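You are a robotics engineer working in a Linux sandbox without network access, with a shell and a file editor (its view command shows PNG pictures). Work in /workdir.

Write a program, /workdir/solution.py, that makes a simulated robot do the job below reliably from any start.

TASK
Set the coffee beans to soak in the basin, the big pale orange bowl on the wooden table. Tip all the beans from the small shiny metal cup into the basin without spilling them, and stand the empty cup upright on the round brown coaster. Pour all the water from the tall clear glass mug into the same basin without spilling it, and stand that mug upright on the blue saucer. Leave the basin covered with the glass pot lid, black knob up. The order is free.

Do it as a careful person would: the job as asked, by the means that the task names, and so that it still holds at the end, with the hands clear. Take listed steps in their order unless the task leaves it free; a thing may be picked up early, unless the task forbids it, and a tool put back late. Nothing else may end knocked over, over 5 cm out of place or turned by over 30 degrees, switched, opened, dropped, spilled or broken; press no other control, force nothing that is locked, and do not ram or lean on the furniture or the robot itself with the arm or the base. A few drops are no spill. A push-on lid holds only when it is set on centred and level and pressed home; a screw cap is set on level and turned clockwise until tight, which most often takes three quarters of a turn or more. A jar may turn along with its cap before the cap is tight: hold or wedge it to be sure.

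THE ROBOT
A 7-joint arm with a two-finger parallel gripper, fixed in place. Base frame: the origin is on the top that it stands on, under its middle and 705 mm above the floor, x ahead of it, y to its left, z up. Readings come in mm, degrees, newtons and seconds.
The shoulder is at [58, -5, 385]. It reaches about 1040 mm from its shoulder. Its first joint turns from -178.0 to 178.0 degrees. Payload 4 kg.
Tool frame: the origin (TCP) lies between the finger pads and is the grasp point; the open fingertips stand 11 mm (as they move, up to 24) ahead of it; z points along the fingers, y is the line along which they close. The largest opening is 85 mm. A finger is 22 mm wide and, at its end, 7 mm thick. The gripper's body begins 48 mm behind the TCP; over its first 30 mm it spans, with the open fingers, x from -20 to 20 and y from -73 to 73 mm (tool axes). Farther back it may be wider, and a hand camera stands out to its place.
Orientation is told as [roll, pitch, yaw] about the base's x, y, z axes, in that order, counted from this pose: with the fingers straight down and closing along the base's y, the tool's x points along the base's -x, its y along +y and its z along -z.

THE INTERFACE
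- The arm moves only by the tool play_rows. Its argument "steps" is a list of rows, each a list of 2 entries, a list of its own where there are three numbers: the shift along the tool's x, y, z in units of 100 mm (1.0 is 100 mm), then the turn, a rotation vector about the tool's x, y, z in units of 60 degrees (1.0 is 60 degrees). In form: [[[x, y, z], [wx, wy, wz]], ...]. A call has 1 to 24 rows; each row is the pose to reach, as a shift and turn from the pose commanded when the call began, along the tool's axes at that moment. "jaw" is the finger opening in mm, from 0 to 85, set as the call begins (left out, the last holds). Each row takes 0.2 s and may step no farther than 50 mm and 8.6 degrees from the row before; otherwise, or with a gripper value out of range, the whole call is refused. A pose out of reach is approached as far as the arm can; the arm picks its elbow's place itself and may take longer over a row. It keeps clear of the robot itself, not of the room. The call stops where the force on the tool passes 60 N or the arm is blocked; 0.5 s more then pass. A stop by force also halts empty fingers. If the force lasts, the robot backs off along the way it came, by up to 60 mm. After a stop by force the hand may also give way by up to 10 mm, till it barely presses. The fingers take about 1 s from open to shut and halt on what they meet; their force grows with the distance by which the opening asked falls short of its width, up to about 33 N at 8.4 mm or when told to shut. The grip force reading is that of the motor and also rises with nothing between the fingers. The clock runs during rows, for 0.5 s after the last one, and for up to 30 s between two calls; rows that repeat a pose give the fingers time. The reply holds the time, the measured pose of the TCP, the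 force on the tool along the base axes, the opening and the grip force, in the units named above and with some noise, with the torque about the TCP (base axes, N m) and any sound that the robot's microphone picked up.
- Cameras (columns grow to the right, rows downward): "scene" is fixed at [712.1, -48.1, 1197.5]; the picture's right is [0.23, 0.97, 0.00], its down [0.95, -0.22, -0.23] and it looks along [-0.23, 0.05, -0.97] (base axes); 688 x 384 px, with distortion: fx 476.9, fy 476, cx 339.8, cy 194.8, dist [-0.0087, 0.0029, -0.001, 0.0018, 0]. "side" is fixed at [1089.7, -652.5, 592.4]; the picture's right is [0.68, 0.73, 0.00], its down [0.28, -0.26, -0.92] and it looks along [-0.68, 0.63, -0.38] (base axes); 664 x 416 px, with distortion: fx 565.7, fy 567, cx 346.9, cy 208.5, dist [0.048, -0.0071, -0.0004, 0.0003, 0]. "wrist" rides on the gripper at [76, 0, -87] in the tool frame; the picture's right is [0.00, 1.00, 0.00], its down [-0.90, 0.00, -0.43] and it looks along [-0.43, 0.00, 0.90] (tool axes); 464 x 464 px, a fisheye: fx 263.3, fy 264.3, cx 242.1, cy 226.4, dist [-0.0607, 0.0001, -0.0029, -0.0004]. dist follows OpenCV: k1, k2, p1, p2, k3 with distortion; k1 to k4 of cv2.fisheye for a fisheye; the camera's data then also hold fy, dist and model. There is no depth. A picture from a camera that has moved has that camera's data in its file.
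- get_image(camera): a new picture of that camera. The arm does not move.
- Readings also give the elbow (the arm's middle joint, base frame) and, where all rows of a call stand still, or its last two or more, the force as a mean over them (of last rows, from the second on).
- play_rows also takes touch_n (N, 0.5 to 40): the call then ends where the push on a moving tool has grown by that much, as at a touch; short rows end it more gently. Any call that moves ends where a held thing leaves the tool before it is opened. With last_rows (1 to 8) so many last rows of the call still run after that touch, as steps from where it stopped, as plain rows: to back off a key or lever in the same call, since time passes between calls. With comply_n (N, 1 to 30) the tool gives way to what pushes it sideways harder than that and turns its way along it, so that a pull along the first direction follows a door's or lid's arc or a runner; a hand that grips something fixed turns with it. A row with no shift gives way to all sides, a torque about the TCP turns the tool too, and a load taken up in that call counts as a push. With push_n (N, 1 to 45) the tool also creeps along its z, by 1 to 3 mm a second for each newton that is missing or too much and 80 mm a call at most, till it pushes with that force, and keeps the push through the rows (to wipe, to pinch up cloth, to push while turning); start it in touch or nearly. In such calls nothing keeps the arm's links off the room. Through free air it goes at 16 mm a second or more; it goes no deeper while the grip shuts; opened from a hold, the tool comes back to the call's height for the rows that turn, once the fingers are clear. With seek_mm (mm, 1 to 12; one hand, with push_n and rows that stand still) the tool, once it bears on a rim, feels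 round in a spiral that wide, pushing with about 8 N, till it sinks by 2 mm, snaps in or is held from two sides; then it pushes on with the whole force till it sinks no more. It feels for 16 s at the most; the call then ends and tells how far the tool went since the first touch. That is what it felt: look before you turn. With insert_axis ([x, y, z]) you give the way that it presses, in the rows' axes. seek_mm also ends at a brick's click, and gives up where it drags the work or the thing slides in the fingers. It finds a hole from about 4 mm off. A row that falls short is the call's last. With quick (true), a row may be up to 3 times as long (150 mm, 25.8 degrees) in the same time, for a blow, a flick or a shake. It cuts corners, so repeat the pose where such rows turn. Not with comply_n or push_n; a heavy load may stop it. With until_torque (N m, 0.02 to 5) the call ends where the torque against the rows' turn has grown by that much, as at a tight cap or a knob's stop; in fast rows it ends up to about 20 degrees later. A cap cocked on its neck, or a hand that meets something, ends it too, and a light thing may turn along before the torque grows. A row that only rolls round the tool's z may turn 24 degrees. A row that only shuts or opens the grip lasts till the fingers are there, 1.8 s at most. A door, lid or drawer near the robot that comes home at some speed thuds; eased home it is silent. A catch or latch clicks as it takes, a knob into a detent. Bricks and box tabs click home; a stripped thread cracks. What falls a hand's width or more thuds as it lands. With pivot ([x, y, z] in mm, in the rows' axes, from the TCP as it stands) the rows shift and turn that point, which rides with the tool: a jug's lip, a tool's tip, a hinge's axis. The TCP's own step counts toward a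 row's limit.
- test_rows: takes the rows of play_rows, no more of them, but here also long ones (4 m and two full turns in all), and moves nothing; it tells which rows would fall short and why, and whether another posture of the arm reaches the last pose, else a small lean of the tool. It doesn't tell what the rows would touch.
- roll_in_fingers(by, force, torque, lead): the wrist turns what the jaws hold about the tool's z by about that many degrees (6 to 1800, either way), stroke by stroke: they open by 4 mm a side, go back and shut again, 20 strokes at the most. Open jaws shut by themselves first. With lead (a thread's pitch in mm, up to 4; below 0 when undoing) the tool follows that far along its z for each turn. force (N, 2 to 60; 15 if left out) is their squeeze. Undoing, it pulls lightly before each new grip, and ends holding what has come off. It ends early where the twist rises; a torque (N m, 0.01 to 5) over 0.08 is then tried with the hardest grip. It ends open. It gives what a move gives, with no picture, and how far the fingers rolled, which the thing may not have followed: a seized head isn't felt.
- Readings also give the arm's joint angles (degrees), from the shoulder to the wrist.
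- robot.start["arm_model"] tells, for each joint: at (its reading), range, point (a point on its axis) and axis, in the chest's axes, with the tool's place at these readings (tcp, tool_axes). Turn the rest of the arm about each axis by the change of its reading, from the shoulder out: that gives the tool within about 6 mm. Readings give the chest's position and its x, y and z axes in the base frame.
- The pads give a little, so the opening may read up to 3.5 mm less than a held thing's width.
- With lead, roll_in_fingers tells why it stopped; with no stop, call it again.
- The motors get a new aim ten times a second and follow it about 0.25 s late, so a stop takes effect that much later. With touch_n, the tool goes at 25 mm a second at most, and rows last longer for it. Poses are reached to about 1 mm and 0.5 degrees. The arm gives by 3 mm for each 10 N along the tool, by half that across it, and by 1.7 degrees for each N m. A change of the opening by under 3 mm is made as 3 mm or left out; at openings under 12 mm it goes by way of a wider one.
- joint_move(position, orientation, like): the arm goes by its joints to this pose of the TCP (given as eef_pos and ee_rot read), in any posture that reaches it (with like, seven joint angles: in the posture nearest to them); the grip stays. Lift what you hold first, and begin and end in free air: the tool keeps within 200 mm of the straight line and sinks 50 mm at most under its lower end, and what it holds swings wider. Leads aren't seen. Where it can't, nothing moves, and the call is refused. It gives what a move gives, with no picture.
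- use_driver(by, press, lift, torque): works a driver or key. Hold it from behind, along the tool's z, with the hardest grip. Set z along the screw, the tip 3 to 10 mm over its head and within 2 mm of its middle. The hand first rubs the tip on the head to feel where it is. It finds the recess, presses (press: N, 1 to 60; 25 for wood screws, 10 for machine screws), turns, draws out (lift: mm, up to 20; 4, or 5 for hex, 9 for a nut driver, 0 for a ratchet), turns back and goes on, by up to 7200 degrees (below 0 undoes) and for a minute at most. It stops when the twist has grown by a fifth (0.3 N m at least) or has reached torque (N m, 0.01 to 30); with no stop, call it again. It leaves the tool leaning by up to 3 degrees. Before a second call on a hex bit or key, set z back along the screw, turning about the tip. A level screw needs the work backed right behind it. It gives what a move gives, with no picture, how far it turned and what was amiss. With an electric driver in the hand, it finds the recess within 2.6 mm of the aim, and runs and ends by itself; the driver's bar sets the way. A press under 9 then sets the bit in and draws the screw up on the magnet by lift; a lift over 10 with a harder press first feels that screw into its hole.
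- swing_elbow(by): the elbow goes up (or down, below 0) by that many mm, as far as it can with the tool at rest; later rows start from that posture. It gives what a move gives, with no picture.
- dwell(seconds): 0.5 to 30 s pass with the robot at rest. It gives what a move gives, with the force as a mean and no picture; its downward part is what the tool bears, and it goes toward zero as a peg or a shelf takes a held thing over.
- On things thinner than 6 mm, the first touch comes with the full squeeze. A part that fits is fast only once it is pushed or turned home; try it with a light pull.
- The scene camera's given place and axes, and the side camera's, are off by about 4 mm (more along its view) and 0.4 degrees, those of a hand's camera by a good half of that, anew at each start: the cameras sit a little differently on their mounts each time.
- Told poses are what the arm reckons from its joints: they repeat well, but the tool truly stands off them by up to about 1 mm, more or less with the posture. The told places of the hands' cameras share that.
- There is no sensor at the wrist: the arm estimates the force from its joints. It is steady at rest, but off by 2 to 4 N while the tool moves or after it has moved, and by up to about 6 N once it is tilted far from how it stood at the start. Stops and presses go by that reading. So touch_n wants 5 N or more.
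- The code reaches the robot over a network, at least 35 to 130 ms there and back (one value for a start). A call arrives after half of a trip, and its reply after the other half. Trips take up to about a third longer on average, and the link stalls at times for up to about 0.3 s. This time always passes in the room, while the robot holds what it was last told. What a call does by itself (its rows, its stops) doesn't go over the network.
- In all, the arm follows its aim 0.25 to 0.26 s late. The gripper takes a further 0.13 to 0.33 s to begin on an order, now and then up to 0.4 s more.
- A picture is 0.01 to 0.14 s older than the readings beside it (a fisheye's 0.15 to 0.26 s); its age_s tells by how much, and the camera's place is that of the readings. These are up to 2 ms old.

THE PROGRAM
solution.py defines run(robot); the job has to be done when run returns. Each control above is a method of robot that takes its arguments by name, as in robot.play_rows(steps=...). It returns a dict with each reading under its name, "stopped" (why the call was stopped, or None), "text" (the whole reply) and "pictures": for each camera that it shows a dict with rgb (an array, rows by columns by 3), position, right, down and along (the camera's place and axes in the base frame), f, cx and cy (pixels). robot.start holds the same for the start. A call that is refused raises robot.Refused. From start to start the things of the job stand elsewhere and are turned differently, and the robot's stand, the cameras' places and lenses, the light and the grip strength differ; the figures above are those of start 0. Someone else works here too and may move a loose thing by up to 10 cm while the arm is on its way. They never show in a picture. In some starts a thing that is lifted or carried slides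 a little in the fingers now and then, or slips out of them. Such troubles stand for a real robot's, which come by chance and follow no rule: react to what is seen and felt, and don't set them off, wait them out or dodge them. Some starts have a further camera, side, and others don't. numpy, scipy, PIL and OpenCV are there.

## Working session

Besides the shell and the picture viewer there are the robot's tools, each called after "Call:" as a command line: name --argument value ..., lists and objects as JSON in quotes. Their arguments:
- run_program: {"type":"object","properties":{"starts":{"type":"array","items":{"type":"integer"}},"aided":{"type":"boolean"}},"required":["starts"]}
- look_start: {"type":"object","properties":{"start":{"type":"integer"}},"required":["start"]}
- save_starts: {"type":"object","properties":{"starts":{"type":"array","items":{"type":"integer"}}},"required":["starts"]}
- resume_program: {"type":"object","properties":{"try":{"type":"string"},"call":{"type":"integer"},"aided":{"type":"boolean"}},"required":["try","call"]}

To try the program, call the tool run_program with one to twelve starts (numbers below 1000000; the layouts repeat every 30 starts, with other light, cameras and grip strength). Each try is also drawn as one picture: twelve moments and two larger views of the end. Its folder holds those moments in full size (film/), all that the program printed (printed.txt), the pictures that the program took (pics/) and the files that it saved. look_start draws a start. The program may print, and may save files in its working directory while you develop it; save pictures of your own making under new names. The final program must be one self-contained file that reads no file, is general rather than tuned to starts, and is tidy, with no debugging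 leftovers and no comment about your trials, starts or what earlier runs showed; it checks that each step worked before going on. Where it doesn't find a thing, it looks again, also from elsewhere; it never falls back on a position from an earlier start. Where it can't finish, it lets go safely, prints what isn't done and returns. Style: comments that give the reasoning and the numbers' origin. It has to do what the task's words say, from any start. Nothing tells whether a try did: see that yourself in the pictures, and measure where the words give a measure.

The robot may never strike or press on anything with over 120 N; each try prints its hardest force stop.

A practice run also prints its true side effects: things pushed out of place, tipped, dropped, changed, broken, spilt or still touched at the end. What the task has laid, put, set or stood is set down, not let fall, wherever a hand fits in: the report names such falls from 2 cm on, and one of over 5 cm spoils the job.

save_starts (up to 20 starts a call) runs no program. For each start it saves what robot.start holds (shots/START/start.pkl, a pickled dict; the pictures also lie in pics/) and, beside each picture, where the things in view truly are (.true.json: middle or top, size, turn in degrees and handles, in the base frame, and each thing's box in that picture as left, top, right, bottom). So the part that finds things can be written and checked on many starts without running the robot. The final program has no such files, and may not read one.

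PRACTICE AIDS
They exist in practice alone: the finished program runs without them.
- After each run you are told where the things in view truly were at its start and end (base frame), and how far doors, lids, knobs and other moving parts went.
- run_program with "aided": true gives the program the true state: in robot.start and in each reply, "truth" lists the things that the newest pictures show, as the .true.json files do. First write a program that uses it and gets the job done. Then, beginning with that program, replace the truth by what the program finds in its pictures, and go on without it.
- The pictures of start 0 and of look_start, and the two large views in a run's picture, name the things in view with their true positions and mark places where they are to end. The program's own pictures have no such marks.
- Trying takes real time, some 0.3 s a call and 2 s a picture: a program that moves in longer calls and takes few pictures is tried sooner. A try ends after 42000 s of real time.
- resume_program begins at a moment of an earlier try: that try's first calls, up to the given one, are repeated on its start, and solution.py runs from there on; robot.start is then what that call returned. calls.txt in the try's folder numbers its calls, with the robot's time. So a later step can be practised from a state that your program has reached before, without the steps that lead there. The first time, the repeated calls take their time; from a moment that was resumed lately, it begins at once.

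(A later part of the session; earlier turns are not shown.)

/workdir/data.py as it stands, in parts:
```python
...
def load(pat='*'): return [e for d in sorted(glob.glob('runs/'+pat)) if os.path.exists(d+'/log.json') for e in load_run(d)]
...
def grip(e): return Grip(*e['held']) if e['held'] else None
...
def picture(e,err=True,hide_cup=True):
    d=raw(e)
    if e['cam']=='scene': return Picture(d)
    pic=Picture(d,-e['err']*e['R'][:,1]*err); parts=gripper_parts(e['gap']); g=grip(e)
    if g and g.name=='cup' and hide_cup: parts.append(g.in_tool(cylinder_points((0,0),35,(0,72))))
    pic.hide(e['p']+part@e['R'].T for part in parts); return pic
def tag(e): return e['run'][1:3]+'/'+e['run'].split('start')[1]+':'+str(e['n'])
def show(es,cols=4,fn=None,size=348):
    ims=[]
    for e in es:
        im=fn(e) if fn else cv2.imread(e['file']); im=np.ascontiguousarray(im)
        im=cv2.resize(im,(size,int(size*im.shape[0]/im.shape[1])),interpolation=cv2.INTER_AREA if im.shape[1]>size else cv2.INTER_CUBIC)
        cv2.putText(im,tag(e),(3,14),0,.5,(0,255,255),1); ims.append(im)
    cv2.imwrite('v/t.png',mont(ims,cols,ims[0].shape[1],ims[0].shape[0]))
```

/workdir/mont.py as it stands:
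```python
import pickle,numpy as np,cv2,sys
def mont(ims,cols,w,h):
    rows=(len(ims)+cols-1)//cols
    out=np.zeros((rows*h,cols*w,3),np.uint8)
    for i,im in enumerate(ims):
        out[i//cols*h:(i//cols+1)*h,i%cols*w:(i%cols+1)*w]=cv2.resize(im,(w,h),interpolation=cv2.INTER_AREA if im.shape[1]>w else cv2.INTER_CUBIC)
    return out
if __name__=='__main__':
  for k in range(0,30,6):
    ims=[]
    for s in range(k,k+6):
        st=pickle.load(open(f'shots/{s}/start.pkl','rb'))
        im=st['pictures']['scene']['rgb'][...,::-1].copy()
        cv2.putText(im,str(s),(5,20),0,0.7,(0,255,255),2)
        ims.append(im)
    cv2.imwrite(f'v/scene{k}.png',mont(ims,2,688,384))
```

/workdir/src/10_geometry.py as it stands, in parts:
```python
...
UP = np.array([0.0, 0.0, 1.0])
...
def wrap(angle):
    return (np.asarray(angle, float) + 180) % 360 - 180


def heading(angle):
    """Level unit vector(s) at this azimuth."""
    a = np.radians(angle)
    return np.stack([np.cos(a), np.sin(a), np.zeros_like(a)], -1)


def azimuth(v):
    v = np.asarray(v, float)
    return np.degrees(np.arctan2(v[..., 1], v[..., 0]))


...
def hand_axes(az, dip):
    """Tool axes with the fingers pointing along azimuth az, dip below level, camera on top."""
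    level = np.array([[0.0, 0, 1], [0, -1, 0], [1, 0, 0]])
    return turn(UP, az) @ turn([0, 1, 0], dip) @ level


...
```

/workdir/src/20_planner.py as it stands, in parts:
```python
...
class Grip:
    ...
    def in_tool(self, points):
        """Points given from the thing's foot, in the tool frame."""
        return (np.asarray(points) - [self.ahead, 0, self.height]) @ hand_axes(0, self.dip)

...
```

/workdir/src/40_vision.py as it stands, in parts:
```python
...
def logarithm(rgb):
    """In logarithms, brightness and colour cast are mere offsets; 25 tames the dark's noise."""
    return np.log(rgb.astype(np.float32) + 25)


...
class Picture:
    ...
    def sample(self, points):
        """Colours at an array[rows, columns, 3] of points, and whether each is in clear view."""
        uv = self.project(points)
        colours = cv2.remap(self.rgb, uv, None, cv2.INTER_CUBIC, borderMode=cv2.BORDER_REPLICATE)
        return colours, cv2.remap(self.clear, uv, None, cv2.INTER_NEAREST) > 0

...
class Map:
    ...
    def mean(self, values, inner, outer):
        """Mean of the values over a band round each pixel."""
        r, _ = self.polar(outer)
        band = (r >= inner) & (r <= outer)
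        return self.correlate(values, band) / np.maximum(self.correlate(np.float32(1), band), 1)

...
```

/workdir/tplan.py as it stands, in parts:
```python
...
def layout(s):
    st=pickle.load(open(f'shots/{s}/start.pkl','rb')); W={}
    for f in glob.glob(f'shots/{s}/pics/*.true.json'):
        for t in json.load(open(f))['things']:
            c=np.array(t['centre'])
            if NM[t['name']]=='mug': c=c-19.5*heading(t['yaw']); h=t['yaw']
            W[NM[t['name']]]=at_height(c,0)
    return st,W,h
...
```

```bash
cd /workdir && cat runs/010_start1/printed.txt | cut -c1-200 | sed -n '150,260p'; for s in 38 60 14 49 33; do echo == $s; grep -v '^    \[' runs/010_start$s/printed.txt | cut -c1-160 | grep -E 'Looking|END|stands|Done|Not'; grep TRUTH runs/010_start$s/printed.txt | cut -c1-200; done
```

```text
    [130] 298.7 play_ recover [ 457.2 -197.1  226.7] F[-0.9 -1.  -5. ] gap 78.1 24.8 rel [  8.6 -17.6 -17.6] tilt 5 / 6  
    [131] 300.1 play_ recover [ 458.  -196.8  260.4] F[-0.7 -0.7 -5.7] gap 78.1 24.6 rel [  7.9 -17.4 -17.3] tilt 5 / 6  
  stock {'saucer': 9, 'lid': 14, 'cup': 2, 'basin': 5, 'coaster': 0, 'mug': 596} missing set() unsure set()
    [134] 302.0 play_ pour [ 453.1 -191.8  211.9] F[-0.6 -1.1 -3.9] gap 78.1 23.9 rel [  8.9 -17.5 -17.7] tilt 5 / 6  
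  locate basin locate_past_load score 0.40 ok True err [-11.5 -81.2] lateral 11.6
  OVERRIDE basin
    [137] 306.3 play_ pour [ 456.9 -158.6  157. ] F[ 0.1  0.5 -5. ] gap 77.7 23.5 rel [ 11.7 -17.9 -17.1] tilt 39 / 50  
    [139] 311.8 play_ pour [ 456.7 -165.9  141.8] F[-0.6 -0.4 -5.1] gap 77.7 23.5 rel [ 12.4 -17.7 -17. ] tilt 74 / 85  
    [140] 317.2 play_ pour [ 457.5 -196.   161.8] F[-1.5 -0.2 -3.3] gap 77.7 23.3 rel [ 11.5 -17.5 -16.5] tilt 109 / 120  
    [141] 319.2 dwell pour [ 457.3 -196.2  161.7] F[-1.7 -0.2 -3.8] gap 77.7 23.8 rel [ 11.6 -17.3 -16.6] tilt 109 / 120  
    [143] 324.5 play_ pour [ 457.1 -187.3  194.6] F[-1.1 -0.4 -2.9] gap 77.7 23.5 rel [ 10.8 -18.  -16.6] tilt 10 / 0  
    [146] 329.4 play_ put_on_target [ 207.2 -692.3  211.9] F[-1.  -2.3 -3.7] gap 77.7 23.4 rel [ 11.6 -17.2 -16.9] tilt 10 / 0  
  locate saucer locate_past_load score 0.00 ok False err [-136.6 -143.4] lateral 136.8
  OVERRIDE saucer
    [149] 331.6 play_ lower [ 208.7 -681.3  125.9] F[ 0.7 -1.3 -2.7] gap 77.7 23.9 rel [ 11.8 -17.7 -16.9] tilt 10 / 0  
    [150] 335.1 play_ lower [ 209.5 -682.9  102.3] F[ 0.4 -0.2 -2.2] gap 77.7 24.2 rel [ 11.1 -17.6 -17.3] tilt 10 / 0 stopped in row 15: the force on the tool changed by as much as was ask 
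    [151] 337.5 play_ lower [ 209.6 -682.9  102.2] F[ 0.3 -0.2  0.5] gap 85.1 0.0 rel [ 18.  -18.7 -20.2] tilt 4 / 0  
    [152] 340.5 play_ put_on_target [ 209.9 -601.6  127.5] F[ 0.8 -2.2  0.9] gap 85.1 0.1  
    [154] 342.9 play_ put_on_target [ 209.9 -670.8  225.6] F[-0.5  0.4 -0.4] gap 85.1 0.2  
  locate mug on_target score 0.91 ok True err [-3.4  4.3] lateral 3.4
  locate saucer on_target score 0.90 ok True err [-2.1 -1.3] lateral 2.1
  stock {'saucer': 2, 'lid': 14, 'cup': 2, 'basin': 1, 'coaster': 0, 'mug': 5} missing set() unsure set()
  GRASP [(0.5, 'lid', 65, 57, None, 90), (0.5, 'lid', 65, 57, None, 90)]
    [157] 346.4 joint <genexpr> [ 220.1 -695.   740.5] F[-0.3 -1.2  0.2] gap 85.1 0.0  
    [158] 351.9 joint travel [ 311.5 -648.7  841.8] F[-1.7 -3.1 -0.6] gap 85.1 0.1  
    [159] 357.5 joint travel [ 209.  -514.1  493.1] F[ 0.1 -0.7  1.1] gap 85.1 0.0  
    [160] 360.1 joint <genexpr> [ 149.6 -365.6  124.4] F[-1.8  0.   0.6] gap 85.1 0.1  
  locate lid grasp score 0.87 ok True err [1.7 1.2] lateral 1.7
    [162] 361.5 play_ grasp [ 151.3 -335.2  134.7] F[-2.6 -0.5  0.7] gap 85.1 0.0  
    [164] 365.8 play_ grasp [ 152.  -298.5   56.1] F[-0.8 -0.1  0.8] gap 85.1 0.0  
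    [165] 368.8 play_ grasp [ 152.2 -298.6   56.2] F[-0.3 -0.1  1.6] gap 41.4 24.4  
  camera error -0.66
    [166] 370.7 play_ pick_up [ 151.9 -298.4   86.6] F[-1.1  1.  -3.5] gap 41.4 25.0 rel [ -0.6  -0.1 -28.6] tilt 0 / 0  
    [169] 374.6 play_ put_on_target [ 457.6 -252.1  176.3] F[-1.9  0.3 -4.1] gap 41.4 24.1 rel [ -1.   -0.5 -28.3] tilt 0 / 0  
  locate basin locate_past_load score 0.74 ok True err [1.9 4.5] lateral 1.9
    [172] 376.1 play_ lower [ 458.5 -249.   166.7] F[-0.6  0.6 -4.1] gap 41.4 24.6 rel [ -0.9  -0.5 -28.7] tilt 0 / 0  
    [173] 379.4 play_ lower [ 459.  -248.6  142.5] F[-1.4  0.  -1.4] gap 41.4 24.2 rel [ -0.3   0.  -28.5] tilt 0 / 0 stopped in row 14: the force on the tool changed by as much as was ask 
    [174] 380.8 play_ lower [ 459.3 -248.5  142.5] F[-1.1  0.6 -2.2] gap 41.4 24.3 rel [ -0.4   0.3 -28.5] tilt 0 / 0 stopped in row 4: the force on the tool changed by as much as was aske 
    [175] 383.5 play_ lower [ 459.4 -248.5  142.6] F[-1.2  0.6 -0.2] gap 85.1 0.0 rel [ -0.5   0.4 -28.6] tilt 0 / 0  
    [176] 385.7 play_ put_on_target [ 459.1 -285.   220.2] F[ 0.3 -0.2 -1.4] gap 85.1 0.1  
    [178] 387.0 play_ put_on_target [ 459.1 -300.2  209.4] F[-1.   1.  -0.1] gap 85.1 0.0  
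  locate lid on_target score 0.91 ok True err [0.4 3.3] lateral 0.4
  locate basin on_target score 0.67 ok True err [ 1.4 -3.4] lateral 1.4
The lid stands off the middle of the basin.
  stock {'saucer': 2, 'lid': 3, 'cup': 2, 'basin': 3, 'coaster': 0, 'mug': 5} missing set() unsure set()
  GRASP [(0.6, 'lid', 65, 57, None, -150), (0.6, 'lid', 65, 57, None, 75)]
    [181] 392.8 joint joint_leg [ 768.6 -199.3  443.3] F[-0.3 -1.2 -0.3] gap 85.1 0.0  
    [182] 396.9 joint joint_leg [ 741.  -405.   659.1] F[-0.7 -1.4  0.4] gap 85.1 0.1  
    [183] 401.3 joint joint_leg [ 574.6 -536.6  442. ] F[-0.2 -2.4  1. ] gap 85.1 0.1  
    [184] 405.4 joint joint_leg [ 504.1 -218.9  203.4] F[-0.9 -1.3  1. ] gap 85.1 0.1  
  locate lid grasp score 0.82 ok True err [-2.  -0.1] lateral 0.9
    [186] 406.8 play_ grasp [ 488.4 -232.   213.1] F[-1.   0.4 -0.2] gap 85.1 0.1  
    [188] 411.1 play_ grasp [ 457.  -248.8  136.1] F[-1.8  0.4  1.3] gap 85.1 0.1  
    [189] 414.0 play_ grasp [ 457.5 -249.2  136.1] F[-1.8  0.9  0.8] gap 41.1 24.4  
  camera error -0.66
    [190] 415.8 play_ pick_up [ 456.6 -249.1  166.2] F[-1.7 -0.5 -3.2] gap 41.1 24.6 rel [ -1.7  -0.3 -22.2] tilt 0 / 0  
    [193] 417.2 play_ put_on_target [ 458.9 -256.6  177.8] F[-1.9  0.  -3.1] gap 41.1 24.4 rel [ -1.7  -0.8 -21.8] tilt 0 / 0  
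  locate basin locate_past_load score 0.79 ok True err [-2.8 -0.3] lateral 1.1
    [196] 418.8 play_ lower [ 453.8 -253.3  165.9] F[-1.5  0.2 -2. ] gap 41.1 24.8 rel [ -1.7  -0.6 -21.9] tilt 0 / 0  
    [197] 422.7 play_ lower [ 454.8 -253.1  136.5] F[-1.4 -0.1 -2.1] gap 41.1 24.5 rel [ -1.5  -0.4 -22.5] tilt 0 / 0 stopped in row 17: the force on the tool changed by as much as was ask 
    [198] 425.5 play_ lower [ 454.1 -253.1  136.5] F[-1.1 -0.9 -0.3] gap 84.7 0.0 rel [ -2.2   0.1 -22.5] tilt 0 / 0  
    [199] 427.6 play_ put_on_target [ 486.3 -234.8  213.5] F[-0.6  1.1  0.3] gap 84.7 0.0  
    [201] 428.9 play_ put_on_target [ 498.3 -227.2  203.8] F[-2.2  0.1  0.8] gap 84.7 0.1  
  locate lid on_target score 0.84 ok True err [-1.4  1.2] lateral 1.8
  locate basin on_target score 0.65 ok True err [-23.    0.6] lateral 11.9
  OVERRIDE basin
    [203] 430.8 play_ recover [ 498.  -227.2  260.8] F[-1.5  0.5 -0.3] gap 84.7 0.1  
Done.
END sim 430.8 calls 203 real 3404 cpu 40
== 38
Looking again: the lid is not where it was.
Looking again: the fingers missed the lid.
Looking again: the lid has been moved.
Done.
END sim 236.6 calls 121 real 2835 cpu 24
    [89] TRUTH lid moved during play_rows [354.0, -141.0, 28.0] -> [384.0, -224.0, 28.0] yaw -45.0 -46.0 tilt 0
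== 60
Looking again: the mug is not where it was.
Looking again: the mug is not where it was.
Looking again: the mug is not where it was.
Looking again: the mug is not where it was.
Looking again: the mug is not where it was.
Looking again: the fingers missed the lid.
Looking again: the fingers missed the lid.
Looking again: the fingers missed the lid.
Looking again: the fingers missed the lid.
Looking again: the lid has been moved.
Looking again: the fingers missed the lid.
Looking again: the fingers missed the lid.
Looking again: the fingers missed the lid.
Not done: lid
END sim 347.4 calls 168 real 5043 cpu 38
    [127] TRUTH lid moved during joint_move [359.0, 138.0, 28.0] -> [328.0, 137.0, 28.0] yaw -135.0 -136.0 tilt 0
    [128] TRUTH lid moved during get_image [328.0, 137.0, 28.0] -> [284.0, 136.0, 28.0] yaw -136.0 -137.0 tilt 0
    [129] TRUTH lid moved during play_rows [284.0, 136.0, 28.0] -> [262.0, 136.0, 28.0] yaw -137.0 -137.0 tilt 0
== 14
Looking again: the fingers missed the lid.
Done.
END sim 265.5 calls 126 real 3130 cpu 24
== 49
Looking again: the mug has been moved.
Looking again: the fingers missed the lid.
Looking again: the fingers missed the lid.
Looking again: the fingers missed the lid.
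Looking again: the fingers missed the lid.
Looking again: the fingers missed the lid.
Looking again: the fingers missed the lid.
Looking again: the fingers missed the lid.
Looking again: the fingers missed the lid.
Not done: lid
END sim 339.7 calls 169 real 4562 cpu 35
== 33
Done.
END sim 213.3 calls 103 real 763 cpu 20
```

```bash
cd /workdir && python3 - <<'E'
import tplan,numpy as np
for s in range(30):
    st,W,h=tplan.layout(s)
    print(s,' '.join(f"{n}({W[n][0]:.0f},{W[n][1]:.0f})r{np.hypot(W[n][0]-60,W[n][1]):.0f}" for n in ('cup','mug','basin','lid','coaster','saucer')),'h',h, 'rel',round(float(tplan.wrap(h-tplan.azimuth(W['mug']-[60,0,0])))))
E
cat runs/010_start60/printed.txt | cut -c1-190 | head -70
```

```text
0 cup(771,96)r717 mug(193,-264)r296 basin(554,-18)r494 lid(354,141)r326 coaster(636,383)r692 saucer(386,-147)r358 h 176.0 rel -121
1 cup(455,104)r408 mug(496,-794)r905 basin(457,-252)r470 lid(150,-300)r313 coaster(398,-35)r340 saucer(209,-682)r698 h 127.0 rel -172
2 cup(305,431)r496 mug(535,60)r479 basin(371,251)r400 lid(260,-230)r305 coaster(29,344)r345 saucer(687,-129)r640 h 70.0 rel 63
3 cup(407,-69)r354 mug(499,-749)r868 basin(468,-240)r473 lid(150,-350)r361 coaster(261,-139)r244 saucer(227,-690)r710 h 19.0 rel 79
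4 cup(269,522)r562 mug(406,-87)r357 basin(446,376)r539 lid(150,350)r361 coaster(187,770)r780 saucer(454,125)r413 h 25.0 rel 39
5 cup(207,189)r239 mug(879,-125)r828 basin(631,3)r571 lid(354,-141)r326 coaster(252,387)r432 saucer(547,-462)r671 h -163.0 rel -154
6 cup(409,-171)r389 mug(342,-752)r803 basin(436,-414)r559 lid(150,-350)r361 coaster(471,7)r411 saucer(116,-570)r573 h -12.0 rel 57
7 cup(367,84)r318 mug(382,-743)r810 basin(479,-384)r568 lid(150,-350)r361 coaster(328,-97)r285 saucer(187,-662)r674 h 88.0 rel 155
8 cup(384,344)r473 mug(852,-120)r801 basin(554,-1)r494 lid(354,-141)r326 coaster(250,216)r288 saucer(603,-405)r677 h -136.0 rel -127
9 cup(463,28)r404 mug(388,-653)r731 basin(388,-386)r507 lid(150,-350)r361 coaster(285,80)r239 saucer(67,-637)r637 h -32.0 rel 31
10 cup(445,185)r427 mug(812,-81)r756 basin(591,62)r535 lid(354,-141)r326 coaster(187,219)r253 saucer(520,-297)r548 h -71.0 rel -65
11 cup(503,241)r504 mug(806,-111)r754 basin(615,-45)r557 lid(354,-141)r326 coaster(187,209)r245 saucer(624,-468)r733 h 75.0 rel 83
12 cup(451,-163)r424 mug(497,-711)r834 basin(372,-330)r454 lid(150,-300)r313 coaster(293,163)r284 saucer(249,-685)r711 h -39.0 rel 19
13 cup(406,-118)r366 mug(420,-648)r741 basin(434,-316)r490 lid(150,-350)r361 coaster(454,-4)r394 saucer(123,-768)r771 h -92.0 rel -31
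14 cup(397,-211)r398 mug(469,-552)r687 basin(478,-372)r560 lid(150,-350)r361 coaster(432,74)r379 saucer(77,-705)r705 h -114.0 rel -61
15 cup(370,-203)r371 mug(524,-790)r916 basin(404,-417)r541 lid(150,-350)r361 coaster(508,36)r449 saucer(206,-626)r643 h -86.0 rel -26
16 cup(382,-100)r337 mug(495,-521)r679 basin(446,-283)r479 lid(150,-300)r313 coaster(391,104)r347 saucer(59,-606)r606 h 161.0 rel -149
17 cup(319,40)r262 mug(397,-804)r872 basin(487,-287)r514 lid(150,-350)r361 coaster(466,7)r406 saucer(129,-676)r680 h -113.0 rel -46
18 cup(428,-217)r427 mug(338,-799)r846 basin(419,-484)r603 lid(150,-350)r361 coaster(455,-3)r395 saucer(136,-702)r706 h 103.0 rel 174
19 cup(446,-60)r391 mug(329,-558)r620 basin(459,-370)r544 lid(270,-124)r244 coaster(488,47)r431 saucer(414,-721)r803 h -17.0 rel 47
20 cup(428,-61)r373 mug(293,-562)r608 basin(466,-336)r527 lid(150,-300)r313 coaster(304,-6)r244 saucer(100,-548)r549 h 53.0 rel 120
21 cup(513,42)r455 mug(406,-613)r704 basin(458,-390)r557 lid(150,-350)r361 coaster(388,82)r338 saucer(212,-696)r712 h -53.0 rel 8
22 cup(463,-5)r403 mug(345,-745)r798 basin(394,-402)r523 lid(150,-350)r361 coaster(470,-131)r430 saucer(73,-727)r727 h -135.0 rel -66
23 cup(352,34)r294 mug(383,-765)r830 basin(426,-365)r517 lid(150,-350)r361 coaster(276,-132)r253 saucer(171,-727)r735 h -109.0 rel -42
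24 cup(541,50)r484 mug(354,-716)r774 basin(438,-259)r458 lid(150,-300)r313 coaster(306,97)r264 saucer(137,-540)r545 h -147.0 rel -79
25 cup(305,274)r368 mug(877,-230)r848 basin(640,35)r581 lid(354,-141)r326 coaster(210,189)r241 saucer(583,-291)r599 h -7.0 rel 9
26 cup(692,163)r653 mug(219,-456)r483 basin(518,-135)r477 lid(283,71)r234 coaster(488,202)r473 saucer(102,-239)r243 h -54.0 rel 17
27 cup(400,206)r398 mug(526,-485)r673 basin(474,-210)r464 lid(27,-309)r311 coaster(228,81)r187 saucer(317,-586)r640 h -82.0 rel -36
28 cup(317,9)r257 mug(517,-676)r816 basin(470,-466)r621 lid(150,-350)r361 coaster(399,-141)r367 saucer(245,-669)r694 h 119.0 rel 175
29 cup(502,181)r478 mug(902,-241)r876 basin(663,14)r603 lid(322,58)r268 coaster(172,278)r300 saucer(506,-143)r468 h -39.0 rel -23
  stock {'saucer': 6, 'lid': 5, 'cup': 6, 'basin': 8, 'coaster': 4, 'mug': 731} missing set() unsure {'mug'}
    [2] 8.7 joint hover [833.2  51.5 318.9] F[0.7 1.  2.7] gap 85.2 0.0  
  locate mug inspect score 0.40 ok False err [785.5 383.7] lateral -725.6
Looking again: the mug is not where it was.
  stock {'saucer': 6, 'lid': 5, 'cup': 6, 'basin': 8, 'coaster': 4, 'mug': 896} missing set() unsure {'mug'}
Looking again: the mug is not where it was.
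  stock {'saucer': 6, 'lid': 5, 'cup': 6, 'basin': 8, 'coaster': 4, 'mug': 1019} missing set() unsure {'mug'}
Looking again: the mug is not where it was.
  stock {'saucer': 6, 'lid': 5, 'cup': 6, 'basin': 8, 'coaster': 4, 'mug': 377} missing set() unsure {'mug'}
    [7] 16.8 joint hover [ 570.7 -186.2  336.6] F[ 0.9 -0.9  1.1] gap 85.2 0.0  
  locate mug inspect score 0.33 ok False err [244.3  -5.7] lateral -244.3
Looking again: the mug is not where it was.
  stock {'saucer': 6, 'lid': 5, 'cup': 6, 'basin': 8, 'coaster': 4, 'mug': 799} missing set() unsure {'mug'}
    [10] 23.0 joint hover [882.3  80.9 318.4] F[1.4 1.5 1.4] gap 85.2 0.0  
  locate mug inspect score 0.37 ok False err [843.1 443.4] lateral -443.2
Looking again: the mug is not where it was.
  stock {'saucer': 6, 'lid': 5, 'cup': 6, 'basin': 8, 'coaster': 4, 'mug': 8} missing set() unsure {'mug'}
    [13] 28.1 joint travel [ 639.  -254.4  374. ] F[ 0.2 -1.7  1.8] gap 85.2 0.0  
    [14] 31.4 joint travel [ 254.4 -268.7  336.7] F[ 0.6 -1.2 -0.6] gap 85.2 0.1  
  locate mug inspect score 0.85 ok True err [ 4.  -0.5] lateral -0.5
  handle 178.0 err 2
  GRASP [(5.6, 'cup', 25, 42, None, -45), (5.9, 'cup', 35, 42, None, -45)]
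    [16] 42.0 joint travel [ 787.6 -136.4  239.9] F[0.7 3.1 3.6] gap 85.2 0.0  
    [17] 47.2 joint travel [756.5 103.9 134.4] F[ 1.5 -0.7  3.4] gap 85.2 0.0  
  locate cup grasp score 0.98 ok True err [-1.1 -1.9] lateral 2.1
    [19] 49.2 play_ grasp [715.8 148.   78.4] F[1.1 1.7 4.2] gap 85.2 0.1  
    [21] 53.5 play_ grasp [769.8  93.4  41.7] F[0.9 1.2 4.6] gap 85.2 0.1  
    [22] 56.3 play_ grasp [770.   94.1  41.8] F[1.  1.6 3.9] gap 60.4 36.7  
  camera error 1.61
    [24] 58.3 play_ pick_up [770.4  93.9  72. ] F[1.4 0.2 1.9] gap 60.4 36.4 rel [-0.4 -0.2 -7. ] tilt 0 / 0  
    [27] 61.9 play_ pour [545.   40.8 164.5] F[ 1.3 -1.   3.3] gap 60.4 36.4 rel [-0.7 -0.7 -6.5] tilt 0 / 0  
  locate basin locate_past_load score 0.20 ok False err [15.2  0.4] lateral -13.4
  OVERRIDE basin
    [30] 66.0 play_ pour [554.1  48.9 148.9] F[1.6 1.1 1.1] gap 60.4 36.2 rel [-0.8  0.4 -7.2] tilt 50 / 50  
    [32] 70.6 play_ pour [554.9  40.9 141.8] F[1.1 2.5 0.8] gap 60.4 36.0 rel [-0.7  0.5 -7.1] tilt 77 / 77  
    [33] 75.0 play_ pour [553.1  26.6 140. ] F[-0.4  4.5 -1.1] gap 60.0 35.5 rel [ 0.5  0.7 -4.5] tilt 102 / 104  
    [34] 79.4 play_ pour [554.2   8.8 161.9] F[ 0.6  7.8 -0.9] gap 60.0 35.4 rel [-0.5  1.2 -5.1] tilt 128 / 130  
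    [35] 81.5 dwell pour [554.2   8.8 161.8] F[ 0.5  8.  -0.9] gap 60.0 35.3 rel [ 0.   0.9 -4.5] tilt 128 / 130  
    [37] 87.1 play_ pour [554.1  38.4 144.7] F[ 1.6 -1.   3.4] gap 60.0 34.9 rel [ 0.3 -0.3 -3.7] tilt 4 / 0  
    [40] 91.6 play_ put_on_target [631.6 381.4 162.2] F[0.3 5.8 0.9] gap 59.2 32.3 rel [-2.1 -0.4  2.8] tilt 6 / 0  
  locate coaster locate_past_load score 0.00 ok False err [-138.6 -134.7] lateral 47.8
    [43] 94.8 play_ locate_past_load [573.4 283.1 192.7] F[0.  2.7 0.1] gap 59.2 32.2 rel [-2.2 -0.6  2.5] tilt 39 / 45  
  locate coaster locate_past_load score 0.90 ok True err [-4.  -3.6] lateral -1.7
    [45] 97.8 play_ locate_past_load [631.4 382.  161.3] F[0.3 5.5 0.5] gap 59.2 32.6 rel [-2.2 -1.   2.7] tilt 6 / 1  
    [46] 99.8 play_ lower [632.3 379.9  78. ] F[ 0.5  5.9 -0.6] gap 59.2 32.8 rel [-2.1 -1.   3. ] tilt 6 / 0  
    [47] 104.6 play_ lower [632.4 378.9  40.5] F[1.5 6.  1.5] gap 59.2 32.0 rel [-2.2 -0.9  2.5] tilt 5 / 0 stopped in row 21: the force on the tool changed by as much as was ask 
    [48] 107.2 play_ lower [632.4 378.9  40.5] F[1.7 6.1 1.1] gap 85.2 0.1 rel [-0.8 -0.6  0.5] tilt 0 / 0  
    [49] 109.5 play_ put_on_target [565.2 340.   76.8] F[2.  7.7 1.2] gap 85.2 0.0  
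    [51] 111.8 play_ put_on_target [622.5 373.1 133.4] F[0.8 3.4 1.2] gap 85.2 0.0  
  locate cup on_target score 0.94 ok True err [-0.2 -1.1] lateral 0.8
  locate coaster on_target score 0.26 ok False err [ 17.  119.6] lateral -95.1
  OVERRIDE coaster
  stock {'saucer': 6, 'lid': 5, 'cup': 1, 'basin': 0, 'coaster': 0, 'mug': 4} missing set() unsure set()
  GRASP [(5.9, 'mug', 18, 92, -30.0, 208), (6.1, 'mug', 18, 92, -20.0, 198)]
    [54] 121.0 joint travel [ 591.2 -136.6  165.2] F[ 0.7 -0.5  4.2] gap 85.2 0.0  
    [55] 124.4 joint travel [ 207.6 -259.4  214.7] F[-2.  -3.7  0.6] gap 85.2 0.0  
  locate mug grasp score 0.85 ok True err [1.7 0.5] lateral -0.4
  handle 178.0 err 2
    [57] 126.8 play_ grasp [ 267.  -224.7  118.3] F[-4.  -3.6  2.1] gap 85.2 0.0  
    [59] 131.2 play_ grasp [ 195.2 -264.6   91.6] F[-2.3 -4.   1.5] gap 85.2 0.1  
    [60] 133.8 play_ grasp [ 195.  -264.2   92.2] F[-3.4 -1.7  1.5] gap 77.6 36.8  
  camera error 1.61
    [61] 135.7 play_ pick_up [ 195.4 -264.3  121.7] F[-1.7 -3.6 -4.7] gap 77.6 36.4 rel [ 18.4  -8.9 -16.7] tilt 0 / 0  
    [64] 141.3 play_ pour [608.2  15.2 214. ] F[ 0.1  0.  -0.3] gap 77.6 37.0 rel [ 18.8 -10.1 -16.9] tilt 0 / 0  
  locate basin locate_past_load score 0.13 ok False err [134.5 -70.9] lateral -80.4
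  OVERRIDE basin
    [67] 145.5 play_ pour [635.8  28.6 155.7] F[-0.6  1.6 -0.8] gap 77.6 36.0 rel [ 18.5  -9.1 -16.7] tilt 50 / 50  
    [69] 151.1 play_ pour [628.5  24.2 177. ] F[ 0.9  1.9 -0.3] gap 77.6 36.5 rel [ 18.9  -8.4 -17.1] tilt 85 / 85  
    [70] 156.5 play_ pour [602.2  11.  188.2] F[0.8 2.3 1.1] gap 77.6 36.7 rel [ 18.1  -9.  -17.2] tilt 120 / 120  
    [71] 158.6 dwell pour [602.3  11.1 188.3] F[0.8 2.3 1. ] gap 77.6 36.3 rel [ 18.1  -9.  -17. ] tilt 120 / 120  
```

```bash
cd /workdir && cat > t10.py <<'E'
from data import *
D=load()
es=[]
for e in D:
    if e['cam']=='wrist' and e['held'] and e['held'][0]=='cup':
        g=grip(e); pic=picture(e,hide_cup=False)
        pts=np.array([[r*heading(a)+70*UP for a in range(0,360,10)] for r in (4,8,12,16,20,24)])
        rgb,_=pic.sample(e['p']+g.in_tool(pts)@e['R'].T)
        L=logarithm(rgb).mean(-1)
        A=e['R']@hand_axes(0,g.dip).T
        print(tag(e),e['who'][1][:10],'tilt %3.0f'%np.degrees(np.arccos(A[2,2])),'emptied' if 'cup' in e['emptied'] else '','mean %.2f dark %.2f  picture %.2f'%(L.mean(),(L<4.0).mean(),np.median(logarithm(pic.rgb))))
        if e['run'].startswith('010') and e['who'][1] in('pick_up','pour') : es.append(e)
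E
OMP_NUM_THREADS=1 python3 t10.py | grep -v locate_pas | head -90; python3 - <<'E'
import pickle,numpy as np
P=np.array([pickle.load(open(f'/workdir/shots/{s}/start.pkl','rb'))['pictures']['scene']['position'] for s in range(100)])
print(P.min(0),P.max(0))
E
```

```text
10/1:15 grasp tilt   0  mean 3.44 dark 1.00  picture 4.71
10/1:17 check_grip tilt   0  mean 3.45 dark 1.00  picture 4.72
10/1:20 check_grip tilt   1  mean 3.41 dark 1.00  picture 4.56
10/1:23 pour tilt  50  mean 3.62 dark 0.99  picture 4.80
10/1:28 check_grip tilt 130  mean 4.45 dark 0.00  picture 5.00
10/1:30 check_grip tilt   0  mean 4.87 dark 0.00  picture 4.83
10/1:33 check_grip tilt   0 emptied mean 4.87 dark 0.00  picture 4.73
10/14:12 grasp tilt   0  mean 3.57 dark 0.99  picture 4.86
10/14:14 check_grip tilt   0  mean 3.58 dark 0.99  picture 4.84
10/14:17 check_grip tilt   0  mean 3.56 dark 1.00  picture 4.92
10/14:20 pour tilt  50  mean 3.56 dark 0.99  picture 5.02
10/14:25 check_grip tilt 130  mean 4.66 dark 0.00  picture 5.15
10/14:27 check_grip tilt   0  mean 4.99 dark 0.00  picture 5.04
10/14:30 check_grip tilt   0 emptied mean 4.98 dark 0.00  picture 4.89
10/33:15 grasp tilt   0  mean 3.70 dark 0.92  picture 4.94
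10/33:17 check_grip tilt   0  mean 3.66 dark 0.92  picture 4.91
10/33:20 check_grip tilt   0  mean 3.69 dark 0.92  picture 4.99
10/33:23 pour tilt  50  mean 3.91 dark 0.75  picture 5.12
10/33:28 check_grip tilt 130  mean 4.67 dark 0.00  picture 5.08
10/33:30 check_grip tilt   1  mean 5.10 dark 0.00  picture 5.04
10/33:33 check_grip tilt   1 emptied mean 5.26 dark 0.00  picture 5.02
10/38:16 grasp tilt   0  mean 3.54 dark 0.98  picture 4.84
10/38:18 check_grip tilt   0  mean 3.55 dark 0.97  picture 4.89
10/38:21 check_grip tilt   0  mean 3.65 dark 0.98  picture 5.02
10/38:24 pour tilt  50  mean 3.75 dark 0.90  picture 5.01
10/38:29 check_grip tilt 130  mean 4.77 dark 0.00  picture 4.87
10/38:31 check_grip tilt   0  mean 5.13 dark 0.00  picture 5.11
10/38:34 check_grip tilt   0 emptied mean 5.01 dark 0.00  picture 4.81
10/49:13 grasp tilt   0  mean 3.52 dark 1.00  picture 4.76
10/49:15 check_grip tilt   0  mean 3.53 dark 1.00  picture 4.76
10/49:18 check_grip tilt   0  mean 3.51 dark 1.00  picture 4.84
10/49:21 pour tilt  50  mean 3.56 dark 1.00  picture 4.91
10/49:26 check_grip tilt 130  mean 4.47 dark 0.00  picture 4.99
10/49:28 check_grip tilt   0  mean 4.96 dark 0.00  picture 4.98
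10/49:31 check_grip tilt   0 emptied mean 4.90 dark 0.00  picture 4.83
10/60:23 grasp tilt   0  mean 3.79 dark 0.77  picture 5.02
10/60:25 check_grip tilt   0  mean 3.81 dark 0.75  picture 5.06
10/60:28 check_grip tilt   0  mean 3.80 dark 0.80  picture 5.11
10/60:31 pour tilt  50  mean 3.76 dark 0.90  picture 5.01
10/60:36 check_grip tilt 130  mean 4.59 dark 0.00  picture 4.93
10/60:38 check_grip tilt   0  mean 5.09 dark 0.00  picture 5.17
10/60:41 check_grip tilt   0 emptied mean 5.01 dark 0.00  picture 4.89
[-147.  -797.8 1113.8] [ 782.8  397.7 1619.7]
```

```bash
cd /workdir && cat > t10.py <<'E'
from data import *
D=load('010*')
es=[e for e in D if e['cam']=='wrist' and e['held'] and e['held'][0]=='cup' and e['who'][0]=='wrist_picture' and (e['who'][1]=='pour' or (e['who'][1]=='check_grip' and e['n']==[x['n'] for x in D if x['run']==e['run'] and x['held'] and x['who'][1]=='check_grip'][2]))]
show(es,4)
E
OMP_NUM_THREADS=1 python3 t10.py; python3 - <<'E'
import pickle,numpy as np
for s in range(30): print(s,pickle.load(open(f'/workdir/shots/{s}/start.pkl','rb'))['pictures']['scene']['position'],end='; ')
E
```

```text
0 [ 712.1  -48.1 1197.5]; 1 [ 378.2 -556.8 1230.3]; 2 [ 621.  -293.9 1515.9]; 3 [ 557.1 -390.  1195.2]; 4 [ 611.3  397.7 1590.7]; 5 [ 493.8  -30.6 1273.5]; 6 [ 290.  -245.9 1237.7]; 7 [ 223.4 -385.8 1619.7]; 8 [ 698.5   86.6 1209.8]; 9 [ 174.7 -554.7 1217.8]; 10 [ 459.9 -205.7 1154.9]; 11 [ 413.9  204.  1235.1]; 12 [ 479.4 -261.9 1253.7]; 13 [ 259.6 -537.6 1263.3]; 14 [ 337.7 -735.  1567.7]; 15 [  96.7 -536.5 1254. ]; 16 [ 246.8 -383.1 1238.7]; 17 [ 392.6 -376.  1251.4]; 18 [ 453.6 -377.9 1223.9]; 19 [ 571.  -578.6 1175.8]; 20 [ 415.6 -196.4 1166.3]; 21 [  30.7 -438.8 1226. ]; 22 [ 350.  -431.5 1278. ]; 23 [ 324.7 -226.8 1280.5]; 24 [ 326.8 -142.5 1193.1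]; 25 [ 401.4 -224.3 1550. ]; 26 [ 147.4 -551.5 1460.1]; 27 [ 172.5 -289.5 1239.4]; 28 [ 759.8 -503.8 1485.9]; 29 [ 605.5  -32.1 1256.6]; 
```

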